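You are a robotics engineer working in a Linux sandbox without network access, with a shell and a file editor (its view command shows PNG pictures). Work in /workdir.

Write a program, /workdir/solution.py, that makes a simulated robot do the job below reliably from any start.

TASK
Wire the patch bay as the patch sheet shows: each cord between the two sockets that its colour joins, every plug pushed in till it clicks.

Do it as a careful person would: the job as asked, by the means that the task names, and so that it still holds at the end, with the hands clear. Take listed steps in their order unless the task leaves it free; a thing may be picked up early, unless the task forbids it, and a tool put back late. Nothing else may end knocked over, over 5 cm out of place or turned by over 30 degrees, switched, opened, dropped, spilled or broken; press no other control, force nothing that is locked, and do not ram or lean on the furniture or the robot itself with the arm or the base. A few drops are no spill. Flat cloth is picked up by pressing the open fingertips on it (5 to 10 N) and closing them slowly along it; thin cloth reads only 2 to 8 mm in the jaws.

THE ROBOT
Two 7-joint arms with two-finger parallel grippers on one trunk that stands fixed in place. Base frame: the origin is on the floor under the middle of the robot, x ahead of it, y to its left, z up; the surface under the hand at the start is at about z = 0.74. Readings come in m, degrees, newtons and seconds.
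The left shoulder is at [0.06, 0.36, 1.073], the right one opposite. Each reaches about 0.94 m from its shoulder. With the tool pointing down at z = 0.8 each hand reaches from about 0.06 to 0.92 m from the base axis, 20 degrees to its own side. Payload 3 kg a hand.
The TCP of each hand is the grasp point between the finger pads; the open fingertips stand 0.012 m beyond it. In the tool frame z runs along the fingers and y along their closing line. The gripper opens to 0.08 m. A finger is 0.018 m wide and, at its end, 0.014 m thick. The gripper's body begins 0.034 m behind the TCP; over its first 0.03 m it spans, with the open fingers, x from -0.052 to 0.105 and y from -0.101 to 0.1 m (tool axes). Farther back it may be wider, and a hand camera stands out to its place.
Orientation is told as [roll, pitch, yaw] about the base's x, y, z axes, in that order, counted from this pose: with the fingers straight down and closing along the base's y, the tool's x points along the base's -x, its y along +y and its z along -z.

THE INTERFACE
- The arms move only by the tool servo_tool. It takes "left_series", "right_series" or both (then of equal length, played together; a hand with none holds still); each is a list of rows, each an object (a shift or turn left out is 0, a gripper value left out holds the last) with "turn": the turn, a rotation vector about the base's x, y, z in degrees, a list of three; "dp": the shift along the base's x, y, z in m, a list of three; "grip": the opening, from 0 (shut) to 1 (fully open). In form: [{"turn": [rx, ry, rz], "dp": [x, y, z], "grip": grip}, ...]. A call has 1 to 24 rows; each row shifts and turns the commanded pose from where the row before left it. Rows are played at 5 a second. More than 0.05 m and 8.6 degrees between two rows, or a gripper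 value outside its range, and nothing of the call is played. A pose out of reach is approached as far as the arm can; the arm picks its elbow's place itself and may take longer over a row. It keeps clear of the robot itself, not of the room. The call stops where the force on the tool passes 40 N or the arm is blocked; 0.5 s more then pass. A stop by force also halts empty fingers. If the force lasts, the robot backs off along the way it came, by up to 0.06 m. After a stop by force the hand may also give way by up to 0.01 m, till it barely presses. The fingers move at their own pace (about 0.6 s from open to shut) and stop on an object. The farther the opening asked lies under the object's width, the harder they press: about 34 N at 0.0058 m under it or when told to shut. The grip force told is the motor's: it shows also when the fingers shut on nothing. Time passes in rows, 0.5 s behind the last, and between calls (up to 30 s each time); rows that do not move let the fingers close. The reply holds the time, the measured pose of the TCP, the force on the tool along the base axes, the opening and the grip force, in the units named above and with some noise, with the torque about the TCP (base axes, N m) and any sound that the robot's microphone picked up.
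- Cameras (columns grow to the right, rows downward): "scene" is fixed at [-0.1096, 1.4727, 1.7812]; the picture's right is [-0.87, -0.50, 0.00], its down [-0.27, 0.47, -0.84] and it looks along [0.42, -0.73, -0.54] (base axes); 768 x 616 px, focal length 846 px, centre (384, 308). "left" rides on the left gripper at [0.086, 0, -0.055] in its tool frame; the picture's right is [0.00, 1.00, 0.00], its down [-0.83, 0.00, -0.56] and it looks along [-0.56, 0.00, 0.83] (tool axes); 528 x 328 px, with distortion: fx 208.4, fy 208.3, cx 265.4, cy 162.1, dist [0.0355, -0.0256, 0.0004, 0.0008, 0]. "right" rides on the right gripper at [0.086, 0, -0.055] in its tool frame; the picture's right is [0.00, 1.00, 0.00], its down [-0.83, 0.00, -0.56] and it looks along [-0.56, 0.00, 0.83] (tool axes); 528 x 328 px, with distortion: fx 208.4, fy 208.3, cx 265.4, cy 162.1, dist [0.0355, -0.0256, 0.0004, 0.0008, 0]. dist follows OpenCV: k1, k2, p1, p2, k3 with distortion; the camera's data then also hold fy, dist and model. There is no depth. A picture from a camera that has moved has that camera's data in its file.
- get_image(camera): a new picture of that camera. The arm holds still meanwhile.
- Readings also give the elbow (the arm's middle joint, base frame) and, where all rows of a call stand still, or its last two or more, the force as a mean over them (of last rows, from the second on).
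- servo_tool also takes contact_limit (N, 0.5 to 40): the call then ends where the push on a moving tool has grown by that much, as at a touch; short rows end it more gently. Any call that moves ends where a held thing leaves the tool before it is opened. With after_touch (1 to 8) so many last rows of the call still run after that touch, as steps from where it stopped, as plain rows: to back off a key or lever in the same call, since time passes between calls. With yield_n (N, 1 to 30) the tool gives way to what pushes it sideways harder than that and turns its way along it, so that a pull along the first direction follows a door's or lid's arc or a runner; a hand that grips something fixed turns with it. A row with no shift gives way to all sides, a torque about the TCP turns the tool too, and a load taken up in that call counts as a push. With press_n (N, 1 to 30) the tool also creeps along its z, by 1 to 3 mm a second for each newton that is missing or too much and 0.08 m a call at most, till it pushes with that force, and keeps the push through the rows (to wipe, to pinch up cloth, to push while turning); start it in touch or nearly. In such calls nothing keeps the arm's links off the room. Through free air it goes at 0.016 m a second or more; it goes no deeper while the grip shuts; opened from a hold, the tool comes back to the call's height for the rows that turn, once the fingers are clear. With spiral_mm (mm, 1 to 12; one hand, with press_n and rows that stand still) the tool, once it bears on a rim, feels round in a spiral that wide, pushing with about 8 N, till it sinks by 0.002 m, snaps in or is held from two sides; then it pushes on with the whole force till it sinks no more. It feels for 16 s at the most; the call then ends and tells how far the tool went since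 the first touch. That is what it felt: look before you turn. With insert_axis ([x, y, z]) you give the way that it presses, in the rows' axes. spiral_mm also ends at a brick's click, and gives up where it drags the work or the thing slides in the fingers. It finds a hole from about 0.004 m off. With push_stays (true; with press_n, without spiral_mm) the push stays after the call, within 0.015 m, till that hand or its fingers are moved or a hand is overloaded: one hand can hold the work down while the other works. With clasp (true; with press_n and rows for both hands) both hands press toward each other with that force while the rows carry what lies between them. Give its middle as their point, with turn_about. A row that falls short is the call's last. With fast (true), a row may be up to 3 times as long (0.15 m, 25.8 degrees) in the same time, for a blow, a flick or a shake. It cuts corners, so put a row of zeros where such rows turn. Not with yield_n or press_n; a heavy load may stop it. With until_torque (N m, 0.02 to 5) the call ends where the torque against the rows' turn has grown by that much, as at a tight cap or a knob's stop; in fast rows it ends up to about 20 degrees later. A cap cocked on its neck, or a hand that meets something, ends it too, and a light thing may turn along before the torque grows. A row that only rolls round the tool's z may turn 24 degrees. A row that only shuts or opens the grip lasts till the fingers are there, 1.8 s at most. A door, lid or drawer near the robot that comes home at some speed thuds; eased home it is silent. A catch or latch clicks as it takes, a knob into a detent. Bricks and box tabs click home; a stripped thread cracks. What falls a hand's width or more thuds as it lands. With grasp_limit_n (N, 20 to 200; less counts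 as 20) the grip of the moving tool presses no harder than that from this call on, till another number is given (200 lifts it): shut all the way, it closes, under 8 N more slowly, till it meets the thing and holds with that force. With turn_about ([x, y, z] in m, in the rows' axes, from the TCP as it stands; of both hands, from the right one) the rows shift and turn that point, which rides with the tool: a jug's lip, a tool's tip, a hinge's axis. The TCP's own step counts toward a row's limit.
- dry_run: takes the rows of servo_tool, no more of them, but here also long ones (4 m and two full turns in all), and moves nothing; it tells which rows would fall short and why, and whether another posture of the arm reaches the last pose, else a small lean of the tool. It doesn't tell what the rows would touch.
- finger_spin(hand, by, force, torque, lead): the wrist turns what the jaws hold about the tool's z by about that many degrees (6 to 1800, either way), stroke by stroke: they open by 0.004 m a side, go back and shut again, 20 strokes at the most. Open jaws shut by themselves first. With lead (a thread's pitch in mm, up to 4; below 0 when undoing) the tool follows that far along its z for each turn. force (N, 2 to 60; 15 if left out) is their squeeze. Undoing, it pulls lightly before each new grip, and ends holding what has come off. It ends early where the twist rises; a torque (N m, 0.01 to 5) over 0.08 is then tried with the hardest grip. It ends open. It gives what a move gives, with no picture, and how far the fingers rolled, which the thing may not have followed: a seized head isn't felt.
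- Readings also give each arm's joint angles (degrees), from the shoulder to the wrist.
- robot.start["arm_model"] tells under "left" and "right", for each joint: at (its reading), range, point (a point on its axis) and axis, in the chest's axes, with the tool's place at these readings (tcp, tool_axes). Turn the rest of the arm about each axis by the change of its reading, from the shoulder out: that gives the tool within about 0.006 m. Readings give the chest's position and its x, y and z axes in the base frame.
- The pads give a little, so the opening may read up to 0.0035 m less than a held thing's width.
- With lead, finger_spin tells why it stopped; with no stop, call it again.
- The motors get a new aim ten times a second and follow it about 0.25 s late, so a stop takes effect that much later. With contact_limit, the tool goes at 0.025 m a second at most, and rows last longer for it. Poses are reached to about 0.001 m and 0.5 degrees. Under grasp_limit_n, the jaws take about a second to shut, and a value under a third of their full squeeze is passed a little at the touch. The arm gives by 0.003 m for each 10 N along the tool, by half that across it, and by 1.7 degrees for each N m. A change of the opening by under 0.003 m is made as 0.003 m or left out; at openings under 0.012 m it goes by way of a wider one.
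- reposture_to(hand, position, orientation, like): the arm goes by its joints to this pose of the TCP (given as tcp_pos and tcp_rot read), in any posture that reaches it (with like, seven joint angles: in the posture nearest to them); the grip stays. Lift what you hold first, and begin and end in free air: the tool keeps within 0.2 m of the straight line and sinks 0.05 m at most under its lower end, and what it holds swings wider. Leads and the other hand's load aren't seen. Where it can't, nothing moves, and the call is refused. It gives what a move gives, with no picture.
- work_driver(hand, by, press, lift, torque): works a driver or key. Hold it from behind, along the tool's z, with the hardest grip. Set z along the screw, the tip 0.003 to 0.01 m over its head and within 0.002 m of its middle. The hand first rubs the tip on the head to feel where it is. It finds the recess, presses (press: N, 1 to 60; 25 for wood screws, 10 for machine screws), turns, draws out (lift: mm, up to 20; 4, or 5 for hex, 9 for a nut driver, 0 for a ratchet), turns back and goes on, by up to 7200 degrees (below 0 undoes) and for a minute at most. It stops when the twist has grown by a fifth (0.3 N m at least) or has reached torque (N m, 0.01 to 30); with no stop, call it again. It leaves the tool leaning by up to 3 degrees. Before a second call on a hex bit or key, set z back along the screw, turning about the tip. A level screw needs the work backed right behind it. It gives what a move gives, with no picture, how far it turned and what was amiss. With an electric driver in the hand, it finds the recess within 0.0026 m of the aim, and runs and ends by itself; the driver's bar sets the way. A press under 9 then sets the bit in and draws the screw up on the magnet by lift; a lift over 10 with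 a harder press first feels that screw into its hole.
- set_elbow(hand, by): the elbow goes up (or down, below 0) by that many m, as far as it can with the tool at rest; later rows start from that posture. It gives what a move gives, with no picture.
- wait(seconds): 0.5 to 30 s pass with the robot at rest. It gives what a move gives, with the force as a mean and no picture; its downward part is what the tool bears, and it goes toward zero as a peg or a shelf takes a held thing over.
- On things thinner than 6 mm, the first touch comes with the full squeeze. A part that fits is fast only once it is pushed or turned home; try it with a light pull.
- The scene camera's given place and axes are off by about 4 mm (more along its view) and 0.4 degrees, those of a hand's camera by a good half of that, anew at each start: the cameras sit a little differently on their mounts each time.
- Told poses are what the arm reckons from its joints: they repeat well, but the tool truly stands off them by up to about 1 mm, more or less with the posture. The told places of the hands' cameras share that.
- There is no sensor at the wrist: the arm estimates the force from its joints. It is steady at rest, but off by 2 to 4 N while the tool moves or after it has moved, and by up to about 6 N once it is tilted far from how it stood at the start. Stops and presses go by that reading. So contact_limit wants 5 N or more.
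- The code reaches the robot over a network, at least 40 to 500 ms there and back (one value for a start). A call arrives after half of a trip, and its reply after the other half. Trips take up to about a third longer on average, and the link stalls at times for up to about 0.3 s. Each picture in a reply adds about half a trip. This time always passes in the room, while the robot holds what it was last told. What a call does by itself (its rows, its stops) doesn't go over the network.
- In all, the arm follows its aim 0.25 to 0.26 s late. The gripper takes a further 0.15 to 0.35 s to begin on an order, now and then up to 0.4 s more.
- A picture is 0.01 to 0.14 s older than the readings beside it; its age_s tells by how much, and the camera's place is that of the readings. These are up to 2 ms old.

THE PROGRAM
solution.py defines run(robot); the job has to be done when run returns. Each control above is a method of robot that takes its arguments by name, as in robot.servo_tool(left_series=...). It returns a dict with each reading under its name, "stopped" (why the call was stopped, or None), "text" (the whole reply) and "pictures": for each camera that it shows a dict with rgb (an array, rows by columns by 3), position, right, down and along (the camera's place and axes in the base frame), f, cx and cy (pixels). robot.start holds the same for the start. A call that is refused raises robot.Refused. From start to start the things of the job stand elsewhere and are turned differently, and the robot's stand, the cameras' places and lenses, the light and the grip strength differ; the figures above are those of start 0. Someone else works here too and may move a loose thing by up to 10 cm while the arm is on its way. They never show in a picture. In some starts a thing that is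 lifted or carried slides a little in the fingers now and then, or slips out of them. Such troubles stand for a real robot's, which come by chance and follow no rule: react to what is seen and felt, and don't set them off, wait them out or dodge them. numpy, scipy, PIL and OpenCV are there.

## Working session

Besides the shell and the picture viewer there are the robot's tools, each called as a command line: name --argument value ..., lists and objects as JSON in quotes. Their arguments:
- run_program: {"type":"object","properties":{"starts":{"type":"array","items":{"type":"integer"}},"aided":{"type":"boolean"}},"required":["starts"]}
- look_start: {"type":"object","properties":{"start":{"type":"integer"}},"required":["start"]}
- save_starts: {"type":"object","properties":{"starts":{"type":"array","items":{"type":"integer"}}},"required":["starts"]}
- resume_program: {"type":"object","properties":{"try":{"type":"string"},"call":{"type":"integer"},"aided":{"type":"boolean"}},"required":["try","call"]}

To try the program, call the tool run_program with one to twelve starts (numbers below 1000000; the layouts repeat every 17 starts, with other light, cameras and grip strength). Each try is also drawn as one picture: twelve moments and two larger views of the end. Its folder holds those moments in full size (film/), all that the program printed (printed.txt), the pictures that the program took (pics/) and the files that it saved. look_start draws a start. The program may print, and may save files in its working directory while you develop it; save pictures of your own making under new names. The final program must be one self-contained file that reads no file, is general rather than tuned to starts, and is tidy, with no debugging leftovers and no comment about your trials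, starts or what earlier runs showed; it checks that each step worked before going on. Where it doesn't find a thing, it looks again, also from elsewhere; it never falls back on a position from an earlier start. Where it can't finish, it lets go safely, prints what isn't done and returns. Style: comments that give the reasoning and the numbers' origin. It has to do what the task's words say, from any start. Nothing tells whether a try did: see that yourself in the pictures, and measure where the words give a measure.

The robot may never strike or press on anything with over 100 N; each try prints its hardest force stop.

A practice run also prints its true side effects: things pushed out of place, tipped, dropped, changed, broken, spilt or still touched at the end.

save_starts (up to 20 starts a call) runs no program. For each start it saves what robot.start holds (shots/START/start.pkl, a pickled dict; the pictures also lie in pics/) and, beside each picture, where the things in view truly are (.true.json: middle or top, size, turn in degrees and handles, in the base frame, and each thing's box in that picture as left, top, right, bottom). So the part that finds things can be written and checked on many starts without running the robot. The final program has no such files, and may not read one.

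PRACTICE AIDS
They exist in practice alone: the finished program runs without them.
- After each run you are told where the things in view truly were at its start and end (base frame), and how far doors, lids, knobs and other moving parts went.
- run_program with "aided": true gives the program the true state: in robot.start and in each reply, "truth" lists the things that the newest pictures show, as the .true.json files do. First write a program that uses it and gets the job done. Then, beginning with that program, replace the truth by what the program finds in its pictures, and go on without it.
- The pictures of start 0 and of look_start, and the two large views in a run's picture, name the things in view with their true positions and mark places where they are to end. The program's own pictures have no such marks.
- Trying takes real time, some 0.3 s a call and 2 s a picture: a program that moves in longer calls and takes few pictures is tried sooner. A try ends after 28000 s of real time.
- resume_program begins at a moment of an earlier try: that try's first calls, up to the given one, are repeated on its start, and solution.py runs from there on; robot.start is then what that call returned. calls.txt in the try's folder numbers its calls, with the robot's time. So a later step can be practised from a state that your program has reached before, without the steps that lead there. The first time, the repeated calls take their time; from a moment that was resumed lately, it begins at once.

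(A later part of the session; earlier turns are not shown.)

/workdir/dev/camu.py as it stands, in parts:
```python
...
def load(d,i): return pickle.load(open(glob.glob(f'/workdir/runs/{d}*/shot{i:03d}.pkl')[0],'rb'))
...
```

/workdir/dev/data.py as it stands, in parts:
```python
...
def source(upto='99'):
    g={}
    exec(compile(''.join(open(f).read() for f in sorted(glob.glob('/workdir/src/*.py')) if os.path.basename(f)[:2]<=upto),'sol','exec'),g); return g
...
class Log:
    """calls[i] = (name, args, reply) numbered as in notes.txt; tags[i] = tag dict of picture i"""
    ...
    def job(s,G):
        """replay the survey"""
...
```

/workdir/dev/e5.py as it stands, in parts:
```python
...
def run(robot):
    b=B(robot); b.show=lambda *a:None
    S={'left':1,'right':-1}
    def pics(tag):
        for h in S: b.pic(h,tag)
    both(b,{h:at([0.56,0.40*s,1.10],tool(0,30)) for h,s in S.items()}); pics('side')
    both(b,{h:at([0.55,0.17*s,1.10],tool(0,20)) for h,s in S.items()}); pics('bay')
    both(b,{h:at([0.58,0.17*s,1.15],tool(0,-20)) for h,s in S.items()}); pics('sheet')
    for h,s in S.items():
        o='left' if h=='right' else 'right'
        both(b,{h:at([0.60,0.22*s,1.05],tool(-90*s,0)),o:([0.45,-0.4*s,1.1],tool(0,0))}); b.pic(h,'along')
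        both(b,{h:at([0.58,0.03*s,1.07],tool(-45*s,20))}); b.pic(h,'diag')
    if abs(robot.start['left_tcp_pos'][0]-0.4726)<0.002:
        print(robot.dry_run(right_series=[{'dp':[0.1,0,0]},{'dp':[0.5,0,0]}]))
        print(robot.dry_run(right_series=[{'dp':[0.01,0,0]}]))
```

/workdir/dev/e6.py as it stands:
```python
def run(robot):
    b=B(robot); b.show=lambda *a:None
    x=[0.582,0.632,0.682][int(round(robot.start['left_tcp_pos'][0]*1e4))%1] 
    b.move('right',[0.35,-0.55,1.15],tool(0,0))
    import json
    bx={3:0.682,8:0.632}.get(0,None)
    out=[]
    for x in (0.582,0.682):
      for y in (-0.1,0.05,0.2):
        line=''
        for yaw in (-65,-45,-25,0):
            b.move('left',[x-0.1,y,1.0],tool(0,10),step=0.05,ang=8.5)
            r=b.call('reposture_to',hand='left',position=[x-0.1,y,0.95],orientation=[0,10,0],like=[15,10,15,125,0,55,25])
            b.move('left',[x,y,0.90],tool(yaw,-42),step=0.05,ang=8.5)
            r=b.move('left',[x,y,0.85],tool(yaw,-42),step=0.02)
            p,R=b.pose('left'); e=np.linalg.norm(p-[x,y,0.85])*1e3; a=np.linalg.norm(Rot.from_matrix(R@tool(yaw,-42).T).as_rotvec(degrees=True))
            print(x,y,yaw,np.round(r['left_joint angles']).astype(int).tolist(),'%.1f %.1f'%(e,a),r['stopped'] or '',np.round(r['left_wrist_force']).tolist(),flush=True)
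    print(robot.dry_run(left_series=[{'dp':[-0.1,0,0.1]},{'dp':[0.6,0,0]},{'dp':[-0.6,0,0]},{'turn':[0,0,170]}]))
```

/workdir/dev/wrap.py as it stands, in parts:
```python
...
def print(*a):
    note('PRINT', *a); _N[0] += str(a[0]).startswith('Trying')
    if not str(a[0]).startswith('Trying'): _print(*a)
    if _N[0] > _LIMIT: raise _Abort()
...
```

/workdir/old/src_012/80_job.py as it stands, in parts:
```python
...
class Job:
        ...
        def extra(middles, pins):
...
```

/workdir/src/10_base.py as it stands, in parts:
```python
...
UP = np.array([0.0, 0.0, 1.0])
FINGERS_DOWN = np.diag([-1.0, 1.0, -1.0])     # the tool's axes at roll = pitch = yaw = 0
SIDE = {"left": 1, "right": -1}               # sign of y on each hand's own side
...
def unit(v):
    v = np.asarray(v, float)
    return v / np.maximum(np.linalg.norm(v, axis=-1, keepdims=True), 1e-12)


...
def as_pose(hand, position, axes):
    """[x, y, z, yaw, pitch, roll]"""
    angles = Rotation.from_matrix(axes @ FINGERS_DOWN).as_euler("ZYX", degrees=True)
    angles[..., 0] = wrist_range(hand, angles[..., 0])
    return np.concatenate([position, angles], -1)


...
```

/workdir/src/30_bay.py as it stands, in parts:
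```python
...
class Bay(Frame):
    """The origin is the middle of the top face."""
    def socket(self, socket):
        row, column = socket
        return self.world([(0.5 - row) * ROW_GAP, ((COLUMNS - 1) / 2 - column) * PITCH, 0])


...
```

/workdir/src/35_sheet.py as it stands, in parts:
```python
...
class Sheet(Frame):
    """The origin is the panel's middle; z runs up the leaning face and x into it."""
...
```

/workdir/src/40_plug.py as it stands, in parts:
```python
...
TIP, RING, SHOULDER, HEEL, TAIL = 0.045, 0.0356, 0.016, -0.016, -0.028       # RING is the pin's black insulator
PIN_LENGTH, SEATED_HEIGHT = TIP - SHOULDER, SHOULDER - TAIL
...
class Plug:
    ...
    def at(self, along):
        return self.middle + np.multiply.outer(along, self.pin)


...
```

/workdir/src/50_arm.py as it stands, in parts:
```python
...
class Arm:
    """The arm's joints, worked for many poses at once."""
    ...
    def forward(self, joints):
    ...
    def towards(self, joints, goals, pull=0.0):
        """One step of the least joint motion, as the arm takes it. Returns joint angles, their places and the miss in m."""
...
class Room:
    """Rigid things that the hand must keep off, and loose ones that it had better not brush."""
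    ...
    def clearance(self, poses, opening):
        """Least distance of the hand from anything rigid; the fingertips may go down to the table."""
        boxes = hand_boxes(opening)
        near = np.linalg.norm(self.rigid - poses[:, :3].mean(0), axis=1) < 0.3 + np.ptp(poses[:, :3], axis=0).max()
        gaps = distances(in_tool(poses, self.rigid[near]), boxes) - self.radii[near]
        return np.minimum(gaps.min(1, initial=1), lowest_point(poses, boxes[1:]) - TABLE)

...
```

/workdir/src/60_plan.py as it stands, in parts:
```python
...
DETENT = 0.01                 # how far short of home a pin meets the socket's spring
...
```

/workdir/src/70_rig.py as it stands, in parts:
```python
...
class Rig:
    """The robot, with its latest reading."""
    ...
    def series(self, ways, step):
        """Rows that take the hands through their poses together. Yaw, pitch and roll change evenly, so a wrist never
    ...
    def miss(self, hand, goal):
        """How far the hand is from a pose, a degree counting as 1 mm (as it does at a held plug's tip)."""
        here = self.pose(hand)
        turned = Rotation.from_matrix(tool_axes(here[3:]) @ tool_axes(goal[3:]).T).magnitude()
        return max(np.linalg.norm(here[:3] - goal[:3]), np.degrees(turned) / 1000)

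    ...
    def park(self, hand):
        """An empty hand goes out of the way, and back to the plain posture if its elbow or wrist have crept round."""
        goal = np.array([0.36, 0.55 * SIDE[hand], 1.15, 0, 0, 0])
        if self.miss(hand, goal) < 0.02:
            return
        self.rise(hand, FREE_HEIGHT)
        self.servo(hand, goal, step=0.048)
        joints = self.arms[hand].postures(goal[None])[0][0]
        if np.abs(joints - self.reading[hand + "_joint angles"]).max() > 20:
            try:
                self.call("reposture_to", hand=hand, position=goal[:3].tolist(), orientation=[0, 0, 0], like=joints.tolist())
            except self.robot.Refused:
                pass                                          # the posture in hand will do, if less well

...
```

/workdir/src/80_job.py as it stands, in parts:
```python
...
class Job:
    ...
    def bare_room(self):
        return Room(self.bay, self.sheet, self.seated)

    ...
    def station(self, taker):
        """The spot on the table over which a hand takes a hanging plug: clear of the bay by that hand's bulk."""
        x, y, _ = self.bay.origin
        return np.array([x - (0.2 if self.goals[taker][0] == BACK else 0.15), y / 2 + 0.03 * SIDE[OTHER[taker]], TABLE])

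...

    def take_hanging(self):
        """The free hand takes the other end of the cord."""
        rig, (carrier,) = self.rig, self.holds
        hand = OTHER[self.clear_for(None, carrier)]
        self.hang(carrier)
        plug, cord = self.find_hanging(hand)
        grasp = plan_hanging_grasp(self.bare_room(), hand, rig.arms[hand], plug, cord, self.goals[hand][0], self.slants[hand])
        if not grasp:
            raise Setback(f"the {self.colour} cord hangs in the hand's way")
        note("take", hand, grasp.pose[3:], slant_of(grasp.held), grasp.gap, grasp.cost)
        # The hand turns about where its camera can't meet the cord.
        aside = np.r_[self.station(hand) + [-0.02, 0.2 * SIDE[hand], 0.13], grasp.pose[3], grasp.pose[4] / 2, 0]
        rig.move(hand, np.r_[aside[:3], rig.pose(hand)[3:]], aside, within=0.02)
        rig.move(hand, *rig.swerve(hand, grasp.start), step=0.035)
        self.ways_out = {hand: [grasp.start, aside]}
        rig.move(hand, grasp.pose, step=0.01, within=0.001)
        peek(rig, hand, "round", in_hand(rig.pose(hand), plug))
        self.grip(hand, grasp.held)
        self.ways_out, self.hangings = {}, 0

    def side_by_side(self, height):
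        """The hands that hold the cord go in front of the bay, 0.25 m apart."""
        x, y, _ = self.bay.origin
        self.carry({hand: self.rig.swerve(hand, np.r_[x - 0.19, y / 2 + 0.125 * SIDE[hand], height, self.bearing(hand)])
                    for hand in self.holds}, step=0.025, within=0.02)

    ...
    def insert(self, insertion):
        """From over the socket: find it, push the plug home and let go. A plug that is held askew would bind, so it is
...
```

```bash
cd /workdir && cat src/40_plug.py dev/data.py; ls dev runs
```

```text
# ---------------------------------------------------------------------------
# Plugs
# ---------------------------------------------------------------------------

# Places along a plug, from the middle of its barrel towards the tip.
TIP, RING, SHOULDER, HEEL, TAIL = 0.045, 0.0356, 0.016, -0.016, -0.028       # RING is the pin's black insulator
PIN_LENGTH, SEATED_HEIGHT = TIP - SHOULDER, SHOULDER - TAIL
BARREL, PIN = 0.007, 0.0032                   # radii
FIT_SHORT = 0.002                             # blur rounds the shoulder off, so a fitted outline lies this far back
LYING = TABLE + BARREL                        # height of a plug's axis when it lies flat
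TABLE_EXTENT = ((0.28, 1.0), (-0.85, 0.85))   # where plugs are looked for


class Plug:
    def __init__(self, colour, middle, pin, score=1.0):
        self.colour, self.middle, self.pin, self.score = colour, np.asarray(middle, float), unit(pin), score

    def at(self, along):
        return self.middle + np.multiply.outer(along, self.pin)


def local_median(grey, size):
    return cv2.medianBlur(np.clip(grey * 128, 0, 255).astype(np.uint8), size) / np.float32(128)


def table_brightness(view, grey, bare):
    """The table's grey round each pixel: a median over 0.07 m, which plugs and cords don't sway but shadows do."""
    size = 2 * int(np.clip(0.035 * view.focal[0] / (view.place[2] - TABLE), 15, 60)) + 1
    chequer = np.indices(grey.shape).sum(0) % 2 * 2           # as many lows as highs leave a median as it is
    median = local_median(np.where(bare, grey, chequer), size)
    enough = cv2.blur(bare.astype(np.float32), (size, size)) > 0.15
    return np.where(enough, np.clip(median, 0.45, 2), 1).astype(np.float32)


def add_evidence(view, bay, sheet):
    """Give the view a map for each colour: +1 on that colour, -1 off it, 0 where the picture can't tell."""
    rgb = balanced(view)
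    shares = colour_shares(rgb)
    coloured = np.minimum(sum(shares[colour] for colour in HUES), 1)
    _, y, z = np.moveaxis(view.on_plane(sheet, 0), 2, 0)
    known = (view.free > 0) & ~((np.abs(y) < SHEET_HALF_WIDTH + 0.005) & (z > SHEET_SPAN[0]) & (z < SHEET_SPAN[1]))
    top = np.abs(view.on_plane(bay, 2)[..., :2])
    case = (top < BAY_HALF + 0.002).all(2)
    # The label strips and the sockets' rings are as light as a white plug.
    printed = case & ((np.abs(top[..., 0] - np.mean(LABEL_BAND)) < np.ptp(LABEL_BAND) / 2 + 0.002)
                      | (np.hypot(top[..., 0] - ROW_GAP / 2, top[..., 1] % PITCH - PITCH / 2) < 0.009))
    view.grey = rgb.mean(2)
    table = table_brightness(view, view.grey, known & ~case & (coloured < 0.2) & (view.grey > 0.45))
    table[case] = 0.55                        # over the dark case, white in shade stands out as well
    # White is 1.6 times as light as the table on top, and about 1.2 times towards its flanks.
    shares["white"] = np.clip((view.grey / table - 1.05) / 0.3, 0, 1) * shares["grey"]
    view.evidence = {}
    for colour in COLOURS:
        share = shares[colour]
        covered = np.clip(coloured - (share if colour in HUES else 0), 0, 1)      # another cord may lie on top
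        signed = (2 * share - 1 + covered) * (known if colour in HUES else known & ~printed)
        view.evidence[colour] = cv2.GaussianBlur(np.clip(signed, -1, 1).astype(np.float32), (0, 0), 0.6)
    view.coloured, view.known = coloured, known.astype(np.float32)


WHITE_LIFT = 0.0035
# The outline of barrel and cone as (place along the plug, radius).
FLANK = np.array([(s, BARREL) for s in np.linspace(0.014, -0.014, 7)]
                 + [(-0.0185, 0.0052), (-0.022, 0.0043), (-0.0255, 0.0035)])


def outline_score(views, colour, middles, pins):
    """How well plugs at these poses match the pictures: about 0.8 for a plug, 0.35 for bare cord."""
    total = weight = 0
    along, radius = FLANK.T
    shown = middles
    if colour == "white":         # only its lit upper side stands out from the table
        shown, radius = middles + WHITE_LIFT * (UP - pins[:, 2:] * pins), radius * 0.92
    for view in views:
        sight = shown - view.place
        distance = np.linalg.norm(sight, axis=1, keepdims=True)
        sight = sight / distance
        end_on = (sight * pins).sum(1, keepdims=True)
        across = unit(np.cross(pins, sight))
        ahead = unit(pins - end_on * sight)                       # the pin's direction in the picture
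        rim = np.cross(across, pins) * -np.sign(end_on)           # the side of the shoulder that shows foremost
        margin = np.maximum(1.3 * distance / view.focal[0], 0.001)
        axis = shown[:, None] + along[:, None] * pins[:, None]
        inside, outside = [axis[:, ::2]], []
        for side in (1, -1):
            inside.append(axis + side * (radius - margin)[..., None] * across[:, None])
            outside.append(axis + side * (radius + margin)[..., None] * across[:, None])
            for spread in (0.7, 0.8, 0.9):
                edge = shown + SHOULDER * pins + radius[0] * (side * spread * across + np.sqrt(1 - spread ** 2) * rim)
                inside.append((edge - margin * ahead - side * 0.5 * margin * across)[:, None])
                outside.append((edge + margin * ahead)[:, None])
        inside, outside = np.concatenate(inside, 1), np.concatenate(outside, 1)
        values = view.look_up(view.evidence[colour], np.concatenate([inside, outside], 1))
        count = inside.shape[1]
        nearness = 1 / distance.mean()                            # a nearer picture tells more
        total = total + nearness * (values[:, :count].mean(1) - values[:, count:].mean(1)) / 2
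        weight += nearness
    slope = np.abs(pins[:, 2])
    lowest = np.minimum(middles[:, 2] - SHOULDER * slope - BARREL * np.sqrt(1 - np.minimum(slope, 1) ** 2),
                        middles[:, 2] + TIP * pins[:, 2])
    return total / weight - 30 * np.maximum(TABLE - 0.001 - lowest, 0)


def pin_score(views, plug):
    """0 to 1: a bare metal pin stands out ahead of the barrel, and ends at the tip."""
    scores = []
    for view in views:
        across = unit(np.cross(plug.pin, plug.middle - view.place))
        axis = plug.at(np.r_[np.linspace(0.021, 0.033, 5), 0.041, np.linspace(0.051, 0.057, 3)])
        strip = axis[:, None] + np.array([-6, -2, -1, 0, 1, 2, 6])[:, None] * 0.001 * across
        if view.look_up(view.known, axis).mean() < 0.7:
            continue
        grey = view.look_up(view.grey, strip)
        contrast = np.minimum(*[np.abs(grey[:, 1:-1] - grey[:, [k]]).max(1) for k in (0, -1)])
        metal = np.clip(contrast / 0.25 - 0.3, 0, 1) * (1 - view.look_up(view.coloured, axis))
        scores.append(metal[:6].mean() * (1 - 0.7 * metal[6:].min()))
    return np.mean(scores) if scores else 0.5


def climb(score, start, spread, samples=160):
    """The best parameters near `start`: sample round the estimate, move to the best eighth, and narrow in."""
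    random = np.random.default_rng(0)
    mean, spread = np.array(start, float), np.diag(spread)
    for _ in range(8):
        trials = mean + random.standard_normal((samples, len(mean))) @ spread
        best = trials[np.argsort(-score(trials))[:20]]
        steps, mean = best - (mean + best.mean(0)) / 2, best.mean(0)
        spread = np.linalg.cholesky(steps.T @ steps / len(best) * 1.2 + 1e-14 * np.eye(len(mean))).T
    return mean


def refine(views, plug, shift, tilt, level=False):
    """The best pose nearby; with `level` the plug keeps its height and slope."""
    def score(poses):
        return outline_score(views, plug.colour, poses[:, :3], unit(poses[:, 3:]))

    pose = climb(score, np.r_[plug.middle, plug.pin], np.outer([shift, tilt], [1, 1, not level]).ravel())
    return Plug(plug.colour, pose[:3], pose[3:], score(pose[None])[0])


def settle(views, plug):
    """The refined pose; flat on the table if that fits about as well, since two pictures tell a slope only to 5 degrees."""
    plug = refine(views, plug, 0.003, 0.2)
    if plug.middle[2] < LYING + 0.007 and abs(plug.pin[2]) < 0.35:
        flat = refine(views, Plug(plug.colour, [*plug.middle[:2], LYING], plug.pin * [1, 1, 0]), 0.002, 0.05, level=True)
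        if flat.score > plug.score - 0.035:
            return flat
    return plug


def barrel_seeds(views, colour):
    """Points where the colour is too thick for a cord in one picture and also shows in the others."""
    soft = [cv2.GaussianBlur(view.evidence[colour], (0, 0), 1.5) for view in views]
    heights = np.arange(LYING, TABLE + 0.2, 0.002)
    seeds = []
    for view, image in zip(views, soft):
        thickness = cv2.distanceTransform((view.evidence[colour] > 0).astype(np.uint8), cv2.DIST_L2, 5)
        thickness = cv2.GaussianBlur(thickness, (0, 0), 1.5)
        peaks = np.argwhere((thickness == ndimage.maximum_filter(thickness, 9)) & (thickness > 1.5))
        for v, u in peaks[np.argsort(-thickness[tuple(peaks.T)])][:40]:
            points = np.array([view.at_height([u, v], z) for z in heights])
            radius = thickness[v, u] * ((points - view.place) @ view.axes[2]) / view.focal[0]
            fits = (radius > 0.003) & (radius < 0.011) & (points[:, 2] < view.place[2] - 0.05)
            for axis, (low, high) in enumerate(TABLE_EXTENT):
                fits &= (points[:, axis] > low) & (points[:, axis] < high)
            support = sum(other.look_up(values, points) for other, values in zip(views, soft) if other is not view)
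            support = np.where(fits, support - 2 * (heights - LYING), -9)
            if support.max() > 0.3:
                seeds.append((support.max() + 200 * radius[support.argmax()], points[support.argmax()]))
    kept = []
    for _, point in sorted(seeds, key=lambda seed: -seed[0]):
        if all(np.linalg.norm(point - other) > 0.014 for other in kept):
            kept.append(point)
    return kept[:8]


def sphere(count):
    z = np.linspace(-1, 1, count)
    angle = np.arange(count) * np.pi * (3 - np.sqrt(5))
    return np.c_[np.sqrt(1 - z * z) * np.cos(angle), np.sqrt(1 - z * z) * np.sin(angle), z]


def showing(views, colour, point):
    """The views in which a plug at this point would be in sight."""
    around = point + 0.015 * sphere(12)
    return [view for view in views if np.abs(view.look_up(view.evidence[colour], around)).mean() > 0.35]


def find_plugs(views, colour):
    """The plugs of a colour that at least two of the views show, the best match first."""
    directions = sphere(400)
    plugs = []
    for seed in barrel_seeds(views, colour):
        seen = showing(views, colour, seed)
        if len(seen) < 2 or any(np.linalg.norm(p.at([0.008, -0.008, -0.02]) - seed, axis=1).min() < 0.009 for p in plugs):
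            continue
        pins = np.tile(directions, (3, 1))
        middles = seed + np.repeat([-0.006, 0, 0.006], len(directions))[:, None] * pins
        best = outline_score(seen, colour, middles, pins).argmax()
        first = settle(seen, Plug(colour, middles[best], pins[best]))
        # Barrel and cone are nearly alike end for end, so the other way round gets its own try.
        both = [first, settle(seen, Plug(colour, first.at(-0.004), -first.pin))]
        for plug in both:
            plug.score += 0.3 * (pin_score(seen, plug) - 1)
        plug = max(both, key=lambda p: p.score)
        if plug.score > 0.3:
            plugs.append(plug)
    plugs.sort(key=lambda p: -p.score)
    return [p for i, p in enumerate(plugs) if all(np.linalg.norm(p.middle - q.middle) > 0.012 for q in plugs[:i])]


def find_hanging_white(views, spot):
    """Hanging, a white barrel is as grey as the table. What shows is its dark pin and the lit rim of its heel."""
    maps = []
    for view in views:
        ratio = cv2.GaussianBlur(view.grey, (0, 0), 0.6) / np.maximum(local_median(view.grey, 25), 0.6)
        plain = view.known * (1 - view.coloured) * (ndimage.minimum_filter(local_median(view.grey, 15), 9) > 0.65)
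        maps.append([np.float32(plain * np.clip(x, 0, 1)) for x in ((0.9 - ratio) / 0.35, (ratio - 1.03) / 0.25)])
        view.evidence["white"] = np.float32(plain * np.clip(np.abs(ratio - 1) / 0.1 - 0.5, -0.5, 0.4))    # its faint cord

    def score(poses):
        middles, pins, total = poses[:, None, :3], unit(poses[:, None, 3:]), 0
        for view, (dark, light) in zip(views, maps):
            sight = unit(middles - view.place)
            across = unit(np.cross(pins, sight))
            near = np.cross(pins, across)
            hidden = BARREL * np.abs((sight * pins).sum(2) / (sight * near).sum(2))[..., None]    # by the barrel's rim
            root, tip = middles + (SHOULDER + hidden) * pins, middles + TIP * pins
            bar = root + np.linspace(0.1, 0.9, 6)[:, None] * (tip - root)
            around = [bar + 1.6 * PIN * across, bar - 1.6 * PIN * across, root - 0.002 * pins, tip + 0.003 * pins]
            arc = np.radians(np.linspace(-80, 80, 7))[:, None]
            rim = middles + HEEL * pins + 0.0062 * (np.cos(arc) * near + np.sin(arc) * across)
            total = total + view.look_up(dark, bar).mean(1) - sum(view.look_up(dark, p).mean(1) for p in around) / 3
            total = total + (view.look_up(light, rim) - view.look_up(light, rim + 0.004 * pins)).mean(1)
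        return total / (1.5 * len(views))

    points = (spot + grid(*[np.arange(-0.07, 0.07, 0.002)] * 2, np.arange(-0.055, 0.02, 0.003))).reshape(-1, 3)
    darkness = np.min([view.look_up(cv2.GaussianBlur(dark, (0, 0), 2), points) for view, (dark, _) in zip(views, maps)], 0)
    pins = np.tile(sphere(3000)[:400], (5, 1))                    # up to 43 degrees off plumb
    poses = np.c_[points[darkness.argmax()] - np.repeat(np.linspace(0.027, 0.043, 5), 400)[:, None] * pins, pins]
    pose = climb(score, poses[score(poses).argmax()], np.repeat([0.0015, 0.04], 3))
    return Plug("white", pose[:3], pose[3:], score(pose[None])[0])


def plug_shows(view, colour, mouth):
    """Whether the foot of a barrel of that colour stands right on a socket. White is judged higher up, where it has
    the dark case behind it instead of the socket's ring."""
    near = unit((view.place - mouth) * [1, 1, 0])
    heights = np.linspace(0.002, 0.007, 4) + 0.011 * (colour == "white")
    face = grid([0.9 * BARREL], [-0.003, 0, 0.003], heights) @ np.array([near, np.cross(UP, near), UP])
    return view.look_up(view.evidence[colour], mouth + face).mean() > 0.2


def off_axis(points, plug):
    """Distance of points from the plug's axis, between its tail and its tip."""
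    along = np.clip((points - plug.middle) @ plug.pin, TAIL, TIP)
    return np.linalg.norm(points - plug.at(along), axis=1)


def follow_cord(views, plug):
    """The first 0.2 m of a hanging plug's cord, step by step: where the pictures show it, else towards plumb."""
    soft = [cv2.GaussianBlur(view.evidence[plug.colour], (0, 0), 1.2) for view in views]
    bends = 0.1 * grid(*[np.arange(-4, 5)] * 3).reshape(-1, 3)
    points, onward = [plug.at(TAIL)], -plug.pin
    for _ in range(25):
        ways = unit(onward + bends)
        seen = sum(view.look_up(image, points[-1] + 0.008 * ways) for view, image in zip(views, soft))
        plumb = unit(np.r_[(plug.middle - points[-1])[:2], 0.08])
        best = ways[(seen - (bends ** 2).sum(1) + 2 * ways @ plumb).argmax()]
        points.append(points[-1] + 0.008 * best)
        onward = unit(onward + best)
    return np.array(points)


def trace_cords(first, second):
    """{colour: points in space, about 5 mm apart}: each pixel is put at the lowest height where both views agree."""
    heights = TABLE + np.arange(0, 0.27, 0.002)
    cords = {}
    for colour in COLOURS:
        pixels = np.argwhere(first.evidence[colour][::2, ::2] > 0.3)[:, ::-1] * 2
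        if len(pixels) == 0:
            continue
        pixels = pixels[::1 + len(pixels) // 1500]
        rays = first.rays(pixels)
        rays = rays[rays[:, 2] < -0.4]
        points = first.place + rays[:, None] * ((heights - first.place[2]) / rays[:, 2:])[..., None]
        agree = second.look_up(second.evidence[colour], points) > 0.2
        begun = np.cumsum(agree, 1) > 0
        run = agree & (np.cumsum(begun & ~agree, 1) == 0)
        found = (run.sum(1) > 0) & (run.sum(1) < 25)          # a long run: the cord lies along the baseline
        points = (points * run[..., None]).sum(1)[found] / run.sum(1)[found, None]
        for axis, (low, high) in enumerate(TABLE_EXTENT):
            points = points[(points[:, axis] > low) & (points[:, axis] < high)]
        cords[colour] = points[np.unique(np.round(points / 0.005), axis=0, return_index=True)[1]]
    return cords
import pickle,glob,os,sys
import numpy as np, cv2
np.set_printoptions(precision=4,suppress=True,linewidth=170)
def source(upto='99'):
    g={}
    exec(compile(''.join(open(f).read() for f in sorted(glob.glob('/workdir/src/*.py')) if os.path.basename(f)[:2]<=upto),'sol','exec'),g); return g
from scipy.spatial.transform import Rotation
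def survey(s,G):
    d=glob.glob(f'/workdir/runs/00[67]_start{s}')[0]; out=[]
    st=pickle.load(open(f'/workdir/shots/{s}/start.pkl','rb'))
    for f in sorted(glob.glob(d+'/shot*.pkl')):
        p=pickle.load(open(f,'rb')); h=p['cam']
        v0=G['View'](st['pictures'][h],h,st,np.zeros(6)); v=G['View'](p,h,st,np.zeros(6))
        T=v.axes.T@v0.axes@v0.tool; t=v.place+v.axes.T@v0.axes@(v0.tcp-v0.place)
        rd={h+'_tcp_pos':t,h+'_tcp_rot':Rotation.from_matrix(T@G['FINGERS_DOWN']).as_euler('xyz',degrees=True),h+'_gripper_width':0.08}
        v=G['View'](p,h,rd,np.zeros(6)); v.tag=p['tag']; v.truth=p['read']['truth']; out.append(v)
    return out
def save(name,rgb): cv2.imwrite('/workdir/v/'+name+'.png',np.clip(rgb,0,255).astype(np.uint8)[:,:,::-1])
def tile(ims,cols):
    ims=list(ims)
    while len(ims)%cols: ims.append(np.zeros_like(ims[0]))
    return np.vstack([np.hstack(ims[i:i+cols]) for i in range(0,len(ims),cols)])
class Log:
    """calls[i] = (name, args, reply) numbered as in notes.txt; tags[i] = tag dict of picture i"""
    def __init__(s,run):
        s.dir=glob.glob(f'/workdir/runs/{run}*')[0]; s.calls=[]; s.tags={}
        with open(s.dir+'/log.pkl','rb') as f:
            while True:
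                try: c=pickle.load(f)
                except Exception: break
                if c[0]=='tag': s.tags[len(s.calls)-1]=c[1]
                else: s.calls.append(c)
    def pic(s,i):
        c,p=next(iter(s.calls[i][2]['pictures'].items())); return c,dict(p,rgb=cv2.imdecode(p['rgb'],1))
    def pics(s,a=1,b=10**6): return [i for i in range(max(a,1),min(b+1,len(s.calls))) if s.calls[i][0]=='get_image']
    def reading(s,i):
        while 'left_tcp_pos' not in s.calls[i][2]: i-=1
        return s.calls[i][2]
    def view(s,i,G,mounts=None):
        c,p=s.pic(i); return G['View'](p,c,s.reading(i),mounts[c] if mounts else np.zeros(6))
    def job(s,G):
        """replay the survey"""
        class Fake:
            start=s.calls[0][2]; Refused=KeyError; n=0
            def __getattr__(f,name):
                def call(**k):
                    f.n+=1; nm,a,r=s.calls[f.n]
                    assert nm==name,(f.n,nm,name)
                    return dict(r,pictures={c:dict(p,rgb=cv2.imdecode(p['rgb'],1)) for c,p in r['pictures'].items()})
                return call
            def tag(f,*a): pass
        j=G['Job'](Fake()); j.survey(); return j
dev:
build.sh
camu.py
cases9.pkl
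data.py
e1.py
e2.py
e3.py
e4.py
e5.py
e6.py
exp_hand.py
fits.pkl
h1.py
h2.py
h3.py
h4.py
hb.py
k1.py
k2.py
kin.pkl
lay.pkl
lib0.py
lv.py
mkcases.py
mont.py
n.sh
o1.py
o10.py
o11.py
o2.py
o3.py
o4.py
o5.py
o6.py
o7.py
o8.py
o9.py
r1.py
r2.py
stock.pkl
t1.py
t10.py
t11.py
t12.py
t13.py
t2.py
t3.py
t4.py
t5.py
t6.py
t7.py
t8.py
t9.py
w1.py
w2.py
w3.py
w4.py
w5.py
wrap.py
x1.py
z1.py
z2.py
z3.py

runs:
002_start16
003_start16
004_start16
005_start1
006_start0
006_start1
006_start2
006_start3
006_start4
006_start5
006_start6
006_start7
006_start8
007_start10
007_start11
007_start12
007_start13
007_start14
007_start15
007_start16
007_start9
008_start3
009_start11
009_start16
009_start5
010_start5
011_start5
012_start0
012_start13
012_start3
012_start5
012_start7
012_start9
013_start0
013_start11
013_start13
013_start3
014_start0
014_start11
014_start13
014_start3
015_start0
016_start0
016_start11
016_start13
016_start3
```

```bash
cd /workdir && python - <<'E'
import pickle,numpy as np
lay=pickle.load(open('dev/lay.pkl','rb')); print(type(lay)); 
try:
    print(lay[0] if not isinstance(lay,tuple) else [ (type(x), (x[0] if 0 in x else x) if isinstance(x,dict) else x) for x in lay])
except Exception as e: print(e)
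C=pickle.load(open('dev/stock.pkl','rb')); print(type(C), C.keys() if isinstance(C,dict) else len(C)); print(C[0][0][:3]); print({k:v.shape for k,v in C[0][1].items()})
E
cat dev/o9.py; cat dev/k2.py; python - <<'E'
import sys; sys.path.insert(0,'/workdir/dev')
from data import *
L=Log('016_start13'); 
for i in (5,60): print(L.calls[i][0], {k:v for k,v in L.calls[i][2].items() if k not in('pictures','truth')})
for i,c in enumerate(L.calls):
    if c[2].get('heard'): print(i,c[2]['heard'],c[2]['stopped'])
E
```

```text
<class 'tuple'>
[(<class 'dict'>, (array([0.65986838, 0.10055086, 0.78770899]), np.float64(0.07320259946285412), array([0.89842661, 0.08300248, 0.86276394]), np.float64(-11.130416398168958))), (<class 'dict'>, {'red': [(0, 0), (1, 2)], 'yellow': [(0, 1), (1, 0)], 'green': [(0, 3), (1, 5)], 'blue': [(0, 4), (1, 1)], 'white': [(0, 5), (1, 7)], 'orange': [(0, 7), (1, 4)]})]
<class 'dict'> dict_keys([0, 1, 2, 3, 4, 5, 6, 7, 8, 9, 10, 11, 12, 13, 14, 15, 16])
[('green', array([0.44729105, 0.22965006, 0.74699992]), array([-8.39822288e-01,  5.42861423e-01,  5.04901625e-08])), ('green', array([0.47032307, 0.26483422, 0.747     ]), array([-8.40586000e-01,  5.41678111e-01,  1.96215689e-07])), ('red', array([0.51133512, 0.45125416, 0.74700003]), array([-9.63899788e-01, -2.66265279e-01,  3.08658708e-09]))]
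{'green': (170, 3), 'red': (177, 3), 'white': (77, 3), 'blue': (223, 3), 'orange': (183, 3), 'yellow': (163, 3)}
from data import *
G=source('60'); globals().update({k:v for k,v in G.items() if not k.startswith('__')})
lay,wiring=pickle.load(open('dev/lay.pkl','rb'))
order=working_order(wiring)
for SL in map(float,sys.argv[1].split(',')):
  print('slant',SL)
  for s in map(int,sys.argv[2:]):
    o,y,so,sy=lay[s]; bay=Bay(*o,y); sheet=Sheet(*so,sy,30); st=pickle.load(open(f'shots/{s}/start.pkl','rb'))
    arms={h:Arm(st,h) for h in SIDE}; seated={}; out=[]
    for c,a,b in order:
        for h,k in zip(['left','right'][::1 if a[1]<4 else -1],(a,b)):
            held=ideal_hold(c,SL); room=Room(bay,sheet,seated); p=plan_insertion(room,h,arms[h],held,k); seated[k]=c
            out.append(f"{h[0].upper()}{'bf'[k[0]]}{k[1]+1}"+(f"@{p.pose[3]:4.0f} {p.cost:3.1f}{'r' if p.regrip else ' '}" if p else ' ---------'))
    print(f'{s:2d}','|'.join(out))
from data import *
G=source()
for run in sys.argv[1:]:
    L=Log(run); last={}
    for i in range(1,len(L.calls)):
        n,k,r=L.calls[i]
        if n!='servo_tool': continue
        for h in G['SIDE']:
            if h+'_series' not in k: continue
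            q=np.array(r[h+'_joint angles']); p=G['as_pose'](h,*G['tool_pose'](r,h))
            bad=q[3]>169 or q[5]<-12 or abs(q[4])>155 or abs(q[0])>120 or abs(q[1])>80 or abs(q[2])>120
            if bad and (h not in last or np.abs(last[h]-p).max()>8): print(run[-2:],i,h[0],np.round(p[:3],2),np.round(p[3:]).astype(int),q.round().astype(int)); last[h]=p
servo_tool {'stopped': None, 'time': 6.0, 'left_tcp_pos': [0.6227, 0.1802, 1.0384], 'left_tcp_rot': [0.0, 20.2, -0.2], 'left_wrist_force': [1.0, 0.7, -1.8], 'left_moment': [-0.09, 0.21, -0.03], 'left_gripper_width': 0.0799, 'left_finger_force': 0.0, 'left_joint angles': [6.4, 21.5, 11.2, 92.1, 1.8, 86.1, 17.0], 'left_elbow': [0.2482, 0.323, 1.3369], 'right_tcp_pos': [0.6072, -0.4194, 1.0292], 'right_tcp_rot': [0.2, 30.1, -0.1], 'right_wrist_force': [-0.3, 1.0, 0.2], 'right_moment': [-0.1, 0.02, 0.01], 'right_gripper_width': 0.0799, 'right_finger_force': 0.0, 'right_joint angles': [10.1, 22.7, -18.2, 92.7, 2.9, 95.6, -9.0], 'right_elbow': [0.256, -0.3512, 1.334], "left joints allow a turn about the tool's z of": [260.0, -100.0], 'chest position': [0.0001, 0.0003, 1.073], 'chest axes': [[1.0, 0.0, 0.0], [0.0, 1.0, -0.0003], [0.0, 0.0003, 1.0]]}
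get_image {'stopped': None, 'taken': ''}
69 snap stopped in row 2 (left hand): it sank and bears again, or is held from two sides; the commanded pose is now the measured one
81 snap stopped in row 2 (right hand): it sank and bears again, or is held from two sides; the commanded pose is now the measured one
147 snap stopped in row 2 (right hand): it sank and bears again, or is held from two sides; the commanded pose is now the measured one
159 snap stopped in row 2 (left hand): it sank and bears again, or is held from two sides; the commanded pose is now the measured one
200 thud stopped in row 11 (right hand): the held thing left the tool; the commanded pose is now the measured one
226 snap stopped in row 2 (right hand): it sank and bears again, or is held from two sides; the commanded pose is now the measured one
239 snap stopped in row 2 (left hand): it sank and bears again, or is held from two sides; the commanded pose is now the measured one
287 snap stopped in row 2 (left hand): it sank and bears again, or is held from two sides; the commanded pose is now the measured one
300 snap stopped in row 2 (right hand): it sank and bears again, or is held from two sides; the commanded pose is now the measured one
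414 snap stopped in row 2 (left hand): it sank and bears again, or is held from two sides; the commanded pose is now the measured one
425 snap stopped in row 2 (right hand): it sank and bears again, or is held from two sides; the commanded pose is now the measured one
471 snap stopped in row 2 (right hand): it sank and bears again, or is held from two sides; the commanded pose is now the measured one
491 snap stopped in row 2 (left hand): it sank and bears again, or is held from two sides; the commanded pose is now the measured one
```

```bash
cd /workdir && cat > dev/fake.py <<'E'
"""kinematic fake of the robot with stubbed perception: python dev/fake.py [-v] [-f rate] layouts"""
from data import *
import time, traceback
args=sys.argv[1:]; VERB='-v' in args; args=[a for a in args if a!='-v']
RATE=0
if '-f' in args: i=args.index('-f'); RATE=float(args[i+1]); del args[i:i+2]
G=source(); globals().update({k:v for k,v in G.items() if not k.startswith('__')})
lay,wiring=pickle.load(open('dev/lay.pkl','rb')); STOCK=pickle.load(open('dev/stock.pkl','rb'))
def where():
    return '/'.join(f.name for f in traceback.extract_stack() if f.filename=='sol' and f.name not in('run','wire','advance','call','play','servo','go','move','carry'))
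class Fake:
    Refused=KeyError
    def __init__(s,n):
        s.start=pickle.load(open(f'shots/{n}/start.pkl','rb')); s.arms={h:Arm(s.start,h) for h in SIDE}
        s.q={h:np.array(s.start[h+'_joint angles'],float)[None] for h in SIDE}; s.w={h:.08 for h in SIDE}; s.t=0; s.n=0; s.flags={}; s.job=None
        s.rng=np.random.default_rng(n)
    def tp(s,h):
        _,_,p,T=s.arms[h].forward(s.q[h]); return p[0],T[0]
    def reply(s,**k):
        r=dict(stopped=None,time=s.t); s.n+=1
        for h in SIDE:
            p,T=s.tp(h); r[h+'_tcp_pos']=p; r[h+'_tcp_rot']=Rotation.from_matrix(T@FINGERS_DOWN).as_euler('xyz',degrees=True)
            r[h+'_gripper_width']=s.w[h]; r[h+'_joint angles']=s.q[h][0].copy(); r[h+'_wrist_force']=np.zeros(3)
        r.update(k); return r
    def flag(s,what,h,val):
        k=(s.job.colour,h[0],where(),what)
        if k not in s.flags or abs(val)>abs(s.flags[k][0]): s.flags[k]=(val,s.n,as_pose(h,*s.tp(h)),s.q[h][0].round())
    def check(s,h,miss):
        q=s.q[h][0]; pts=s.arms[h].forward(s.q[h])[0][0]
        if miss>.01: s.flag('miss',h,miss)
        if q[3]>171: s.flag('q4',h,q[3])
        if abs(q[4])>158: s.flag('q5',h,q[4])
        if q[5]<-10: s.flag('q6',h,q[5])
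        if q[6]<-204 or q[6]>114: s.flag('q7',h,q[6])
        if pts[3,2]<.95: s.flag('elbow',h,1/pts[3,2])
        if pts[4,2]<.85: s.flag('wristlow',h,1/pts[4,2])
        j=s.job
        if j.sheet is not None:
            room=s.room(); pose=as_pose(h,*s.tp(h))[None]; c=room.clearance(pose,s.w[h])[0]
            if c<0.001 and not (h in j.holds or s.w[h]<.03) or c<-.0075 or (c<0.001 and s.bare.clearance(pose,s.w[h])[0]<.001): s.flag('touch',h,c-1e-3)
        if j.sheet is not None and h=='left':
            a,b=[np.linspace(s.arms[k].forward(s.q[k])[0][0][4],s.tp(k)[0],6) for k in SIDE]
            d=np.linalg.norm(a[:,None]-b,axis=2).min()
            if d<.16: s.flag('hands',h,1/d)
        if len(j.holds)==2:
            d=np.linalg.norm(s.tp('left')[0]-s.tp('right')[0])
            if d>.36 and 'take_hanging' not in where() and 'side_by_side' not in where() or d>.41: s.flag('taut',h,d)
        elif len(j.holds)==1 and h in j.holds:
            for k in j.goals.values():
                if k in j.seated:
                    d=np.linalg.norm(s.tp(h)[0]-j.bay.socket(k)-SEATED_HEIGHT*UP)
                    if d>.35: s.flag('taut',h,d)
    def room(s):
        key=tuple(s.job.seated)
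        if getattr(s,'key',None)!=key: s.key=key; s._room=s.job.bare_room(); s.bare=Room(s.job.bay,s.job.sheet,{})
        return s._room
    def servo_tool(s,press_n=None,contact_limit=None,spiral_mm=None,insert_axis=None,**series):
        assert set(series)<={'left_series','right_series'},series
        n={len(v) for v in series.values()}; assert len(n)==1; n=n.pop(); assert 1<=n<=24
        cmd={k[:-7]:list(s.tp(k[:-7])) for k in series}; extra={}
        if press_n:
            h,=cmd; s.t+=4
            if press_n>20 and s.rng.random()>2*RATE: extra['heard']='snap'; cmd[h][0]=cmd[h][0]-DETENT*UP
        for i in range(n):
            for h,c in cmd.items():
                row=series[h+'_series'][i]; dp=np.array(row.get('dp',[0,0,0])); t=np.array(row.get('turn',[0,0,0]))
                assert np.linalg.norm(dp)<=.05 and np.linalg.norm(t)<=8.6,row
                if 'grip' in row:
                    assert 0<=row['grip']<=1
                    s.w[h]=row['grip']*.08 or (.0135 if s.rng.random()>RATE else 0.)
                c[0]=c[0]+dp; c[1]=Rotation.from_rotvec(t,degrees=True).as_matrix()@c[1]
                goal=as_pose(h,*c)[None]
                for _ in range(3 if i<n-1 else 8): s.q[h],_,miss=s.arms[h].towards(s.q[h],goal)
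                s.check(h,miss[0])
                if h in s.job.holds and s.rng.random()<RATE/150 and not press_n:
                    s.w[h]=0.; s.t+=.2*i+.8; return s.reply(stopped='the held thing left the tool')
        s.t+=.2*n+.8
        return s.reply(**extra)
    def reposture_to(s,hand,position,orientation,like):
        s.flag('reposture',hand,np.abs(s.q[hand][0]-like).max()); s.q[hand]=np.array(like)[None]; s.t+=4; return s.reply()
class V:
    def __init__(s,h): s.hand=h
    def remount(s,m): pass
def trial(n):
    F=Fake(n); o,y,so,sy=lay[n]; bay=Bay(*o,y); sheet=Sheet(*so,sy,30); loose,cords=STOCK[n]
    def note(*a):
        if VERB: print('#%d'%F.n,*a)
    def find_plugs(views,colour):
        if 'find_hanging' in where(): return [hanging(views)]
        return [Plug(c,m,p,.8) for c,m,p in loose if c==colour]
    def hanging(views,spot=None):
        r=np.random.default_rng(F.job.hangings+len(F.job.seated)*7+n*100+F.n//50)
        return Plug(F.job.colour,F.job.station(views[0].hand)+r.normal(size=3)*[.015,.015,.008]+.07*UP,-UP+r.normal(size=3)*.15,.8)
    Rig.picture=lambda s,h:(setattr(F,'t',F.t+.5),V(h))[1]
    G.update(note=note,peek=lambda*a:0,scene=lambda*a:0,find_bay=lambda v:bay,fit_bay=lambda b,v:(bay,{h:np.zeros(6) for h in SIDE}),read_sheet=lambda v:(sheet,wiring),
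      add_evidence=lambda*a:0,find_plugs=find_plugs,trace_cords=lambda*a:{c:p for c,p in cords.items() if c not in F.job.seated.values()},refine=lambda v,p,*a,**k:Plug(p.colour,p.middle,p.pin,.8),
      find_hanging_white=hanging,follow_cord=lambda v,p:p.at(TAIL)+np.cumsum([.008*unit(-p.pin*.8**i+UP*(1-.8**i)) for i in range(25)],0),plug_shows=lambda*a:F.rng.random()<.6,find_socket=lambda*a:None,
      print=lambda*a:print('   ',F.n,F.job.colour,*a))
    init=Job.__init__
    def mine(s,r): init(s,r); F.job=s
    Job.__init__=mine; t=time.time()
    try: G['run'](F)
    finally: Job.__init__=init
    print(f'== {n}: calls {F.n} sim {F.t:.0f} cpu {time.time()-t:.0f}')
    for k,v in F.flags.items(): print('     ',*k,'%.3f'%v[0],v[1],v[2][:3].round(2),v[2][3:].round().astype(int),v[3].astype(int))
for n in map(int,args): trial(n)
E
export OMP_NUM_THREADS=1; timeout 550 python dev/fake.py 0
```

```text
    279 orange All cords are wired.
== 0: calls 279 sim 779 cpu 10
      green r pick/locate/look_at/clear_for/park reposture 37.474 15 [ 0.36 -0.55  1.15] [0 0 0] [ 25 -54 -41 140 -32  87   0]
      green l plug_in_first/insert/release/park miss 0.016 45 [0.56 0.36 1.08] [55 15  0] [ 74 -11 -75 120   2  72  55]
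      green l plug_in_first/insert/release/park reposture 51.234 46 [0.36 0.55 1.15] [0 0 0] [ 39 -65 -47 138 -42  96   9]
      blue r plug_in_first/insert/release/park reposture 47.679 89 [ 0.36 -0.55  1.15] [0 0 0] [ 35 -62 -46 139 -39  93   7]
      white l take_hanging/hang q7 -209.000 107 [0.54 0.53 1.15] [-191   -8    0] [ -32   -5   14  111   -3   81 -209]
      white l take_hanging/hang miss 0.041 107 [0.5  0.53 1.2 ] [-188   -6   -1] [ -30  -13   10  113   -1   85 -209]
      white r plug_in_first/insert/release/park reposture 51.821 129 [ 0.36 -0.55  1.15] [0 0 0] [ 39 -65 -47 138 -42  96  10]
      white l plug_in_second/insert/release/park reposture 48.735 139 [0.36 0.55 1.15] [0 0 0] [-61 -41  23 141  15  78 -47]
      yellow l plug_in_first/insert/release/park reposture 36.859 172 [0.36 0.55 1.15] [0 0 0] [ 24 -53 -41 140 -32  86  -1]
      red l plug_in_first/insert/release/park reposture 29.661 212 [0.36 0.55 1.15] [0 0 0] [-42 -38   8 142   5  76 -37]
      red r plug_in_second/insert/release/park reposture 26.596 223 [ 0.36 -0.55  1.15] [0 0 0] [ 14 -47 -35 141 -25  82  -8]
      orange r take_hanging/hang q7 116.340 234 [ 0.54 -0.05  1.11] [-70 -14   0] [-17   8  57 107 -20  75 116]
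      orange r plug_in_first/insert/release/park reposture 32.450 254 [ 0.36 -0.55  1.15] [0 0 0] [-45 -38  10 142   6  76 -38]
      orange l plug_in_second q6 -31.372 256 [0.61 0.08 0.85] [-180   74    0] [103  93 -68 133   9 -31 -90]
      orange l plug_in_second/insert/find_hole q6 -31.269 257 [0.63 0.08 0.85] [-180   74    0] [101  94 -69 130   9 -31 -90]
      orange l plug_in_second/insert/press q6 -30.027 259 [0.63 0.08 0.81] [-180   74    0] [101  99 -66 127  13 -30 -88]
      orange l plug_in_second/insert/release/set_opening q6 -30.027 260 [0.63 0.08 0.81] [-180   74    0] [101  99 -66 127  13 -30 -88]
      orange l plug_in_second/insert/release q6 -30.393 261 [0.57 0.08 0.84] [-180   74    0] [111  94 -65 139  13 -30 -88]
      orange l plug_in_second/insert/release/park/rise q6 -29.733 262 [0.51 0.08 0.9 ] [-180   68    0] [119  76 -71 152   3 -30 -95]
      orange l plug_in_second/insert/release/park reposture 140.909 265 [0.36 0.55 1.15] [0 0 0] [ 118   41 -157  141   15   78  -47]
      orange r finish/park reposture 25.245 278 [ 0.36 -0.55  1.15] [0 0 0] [-38 -37   4 142   3  75 -35]
```

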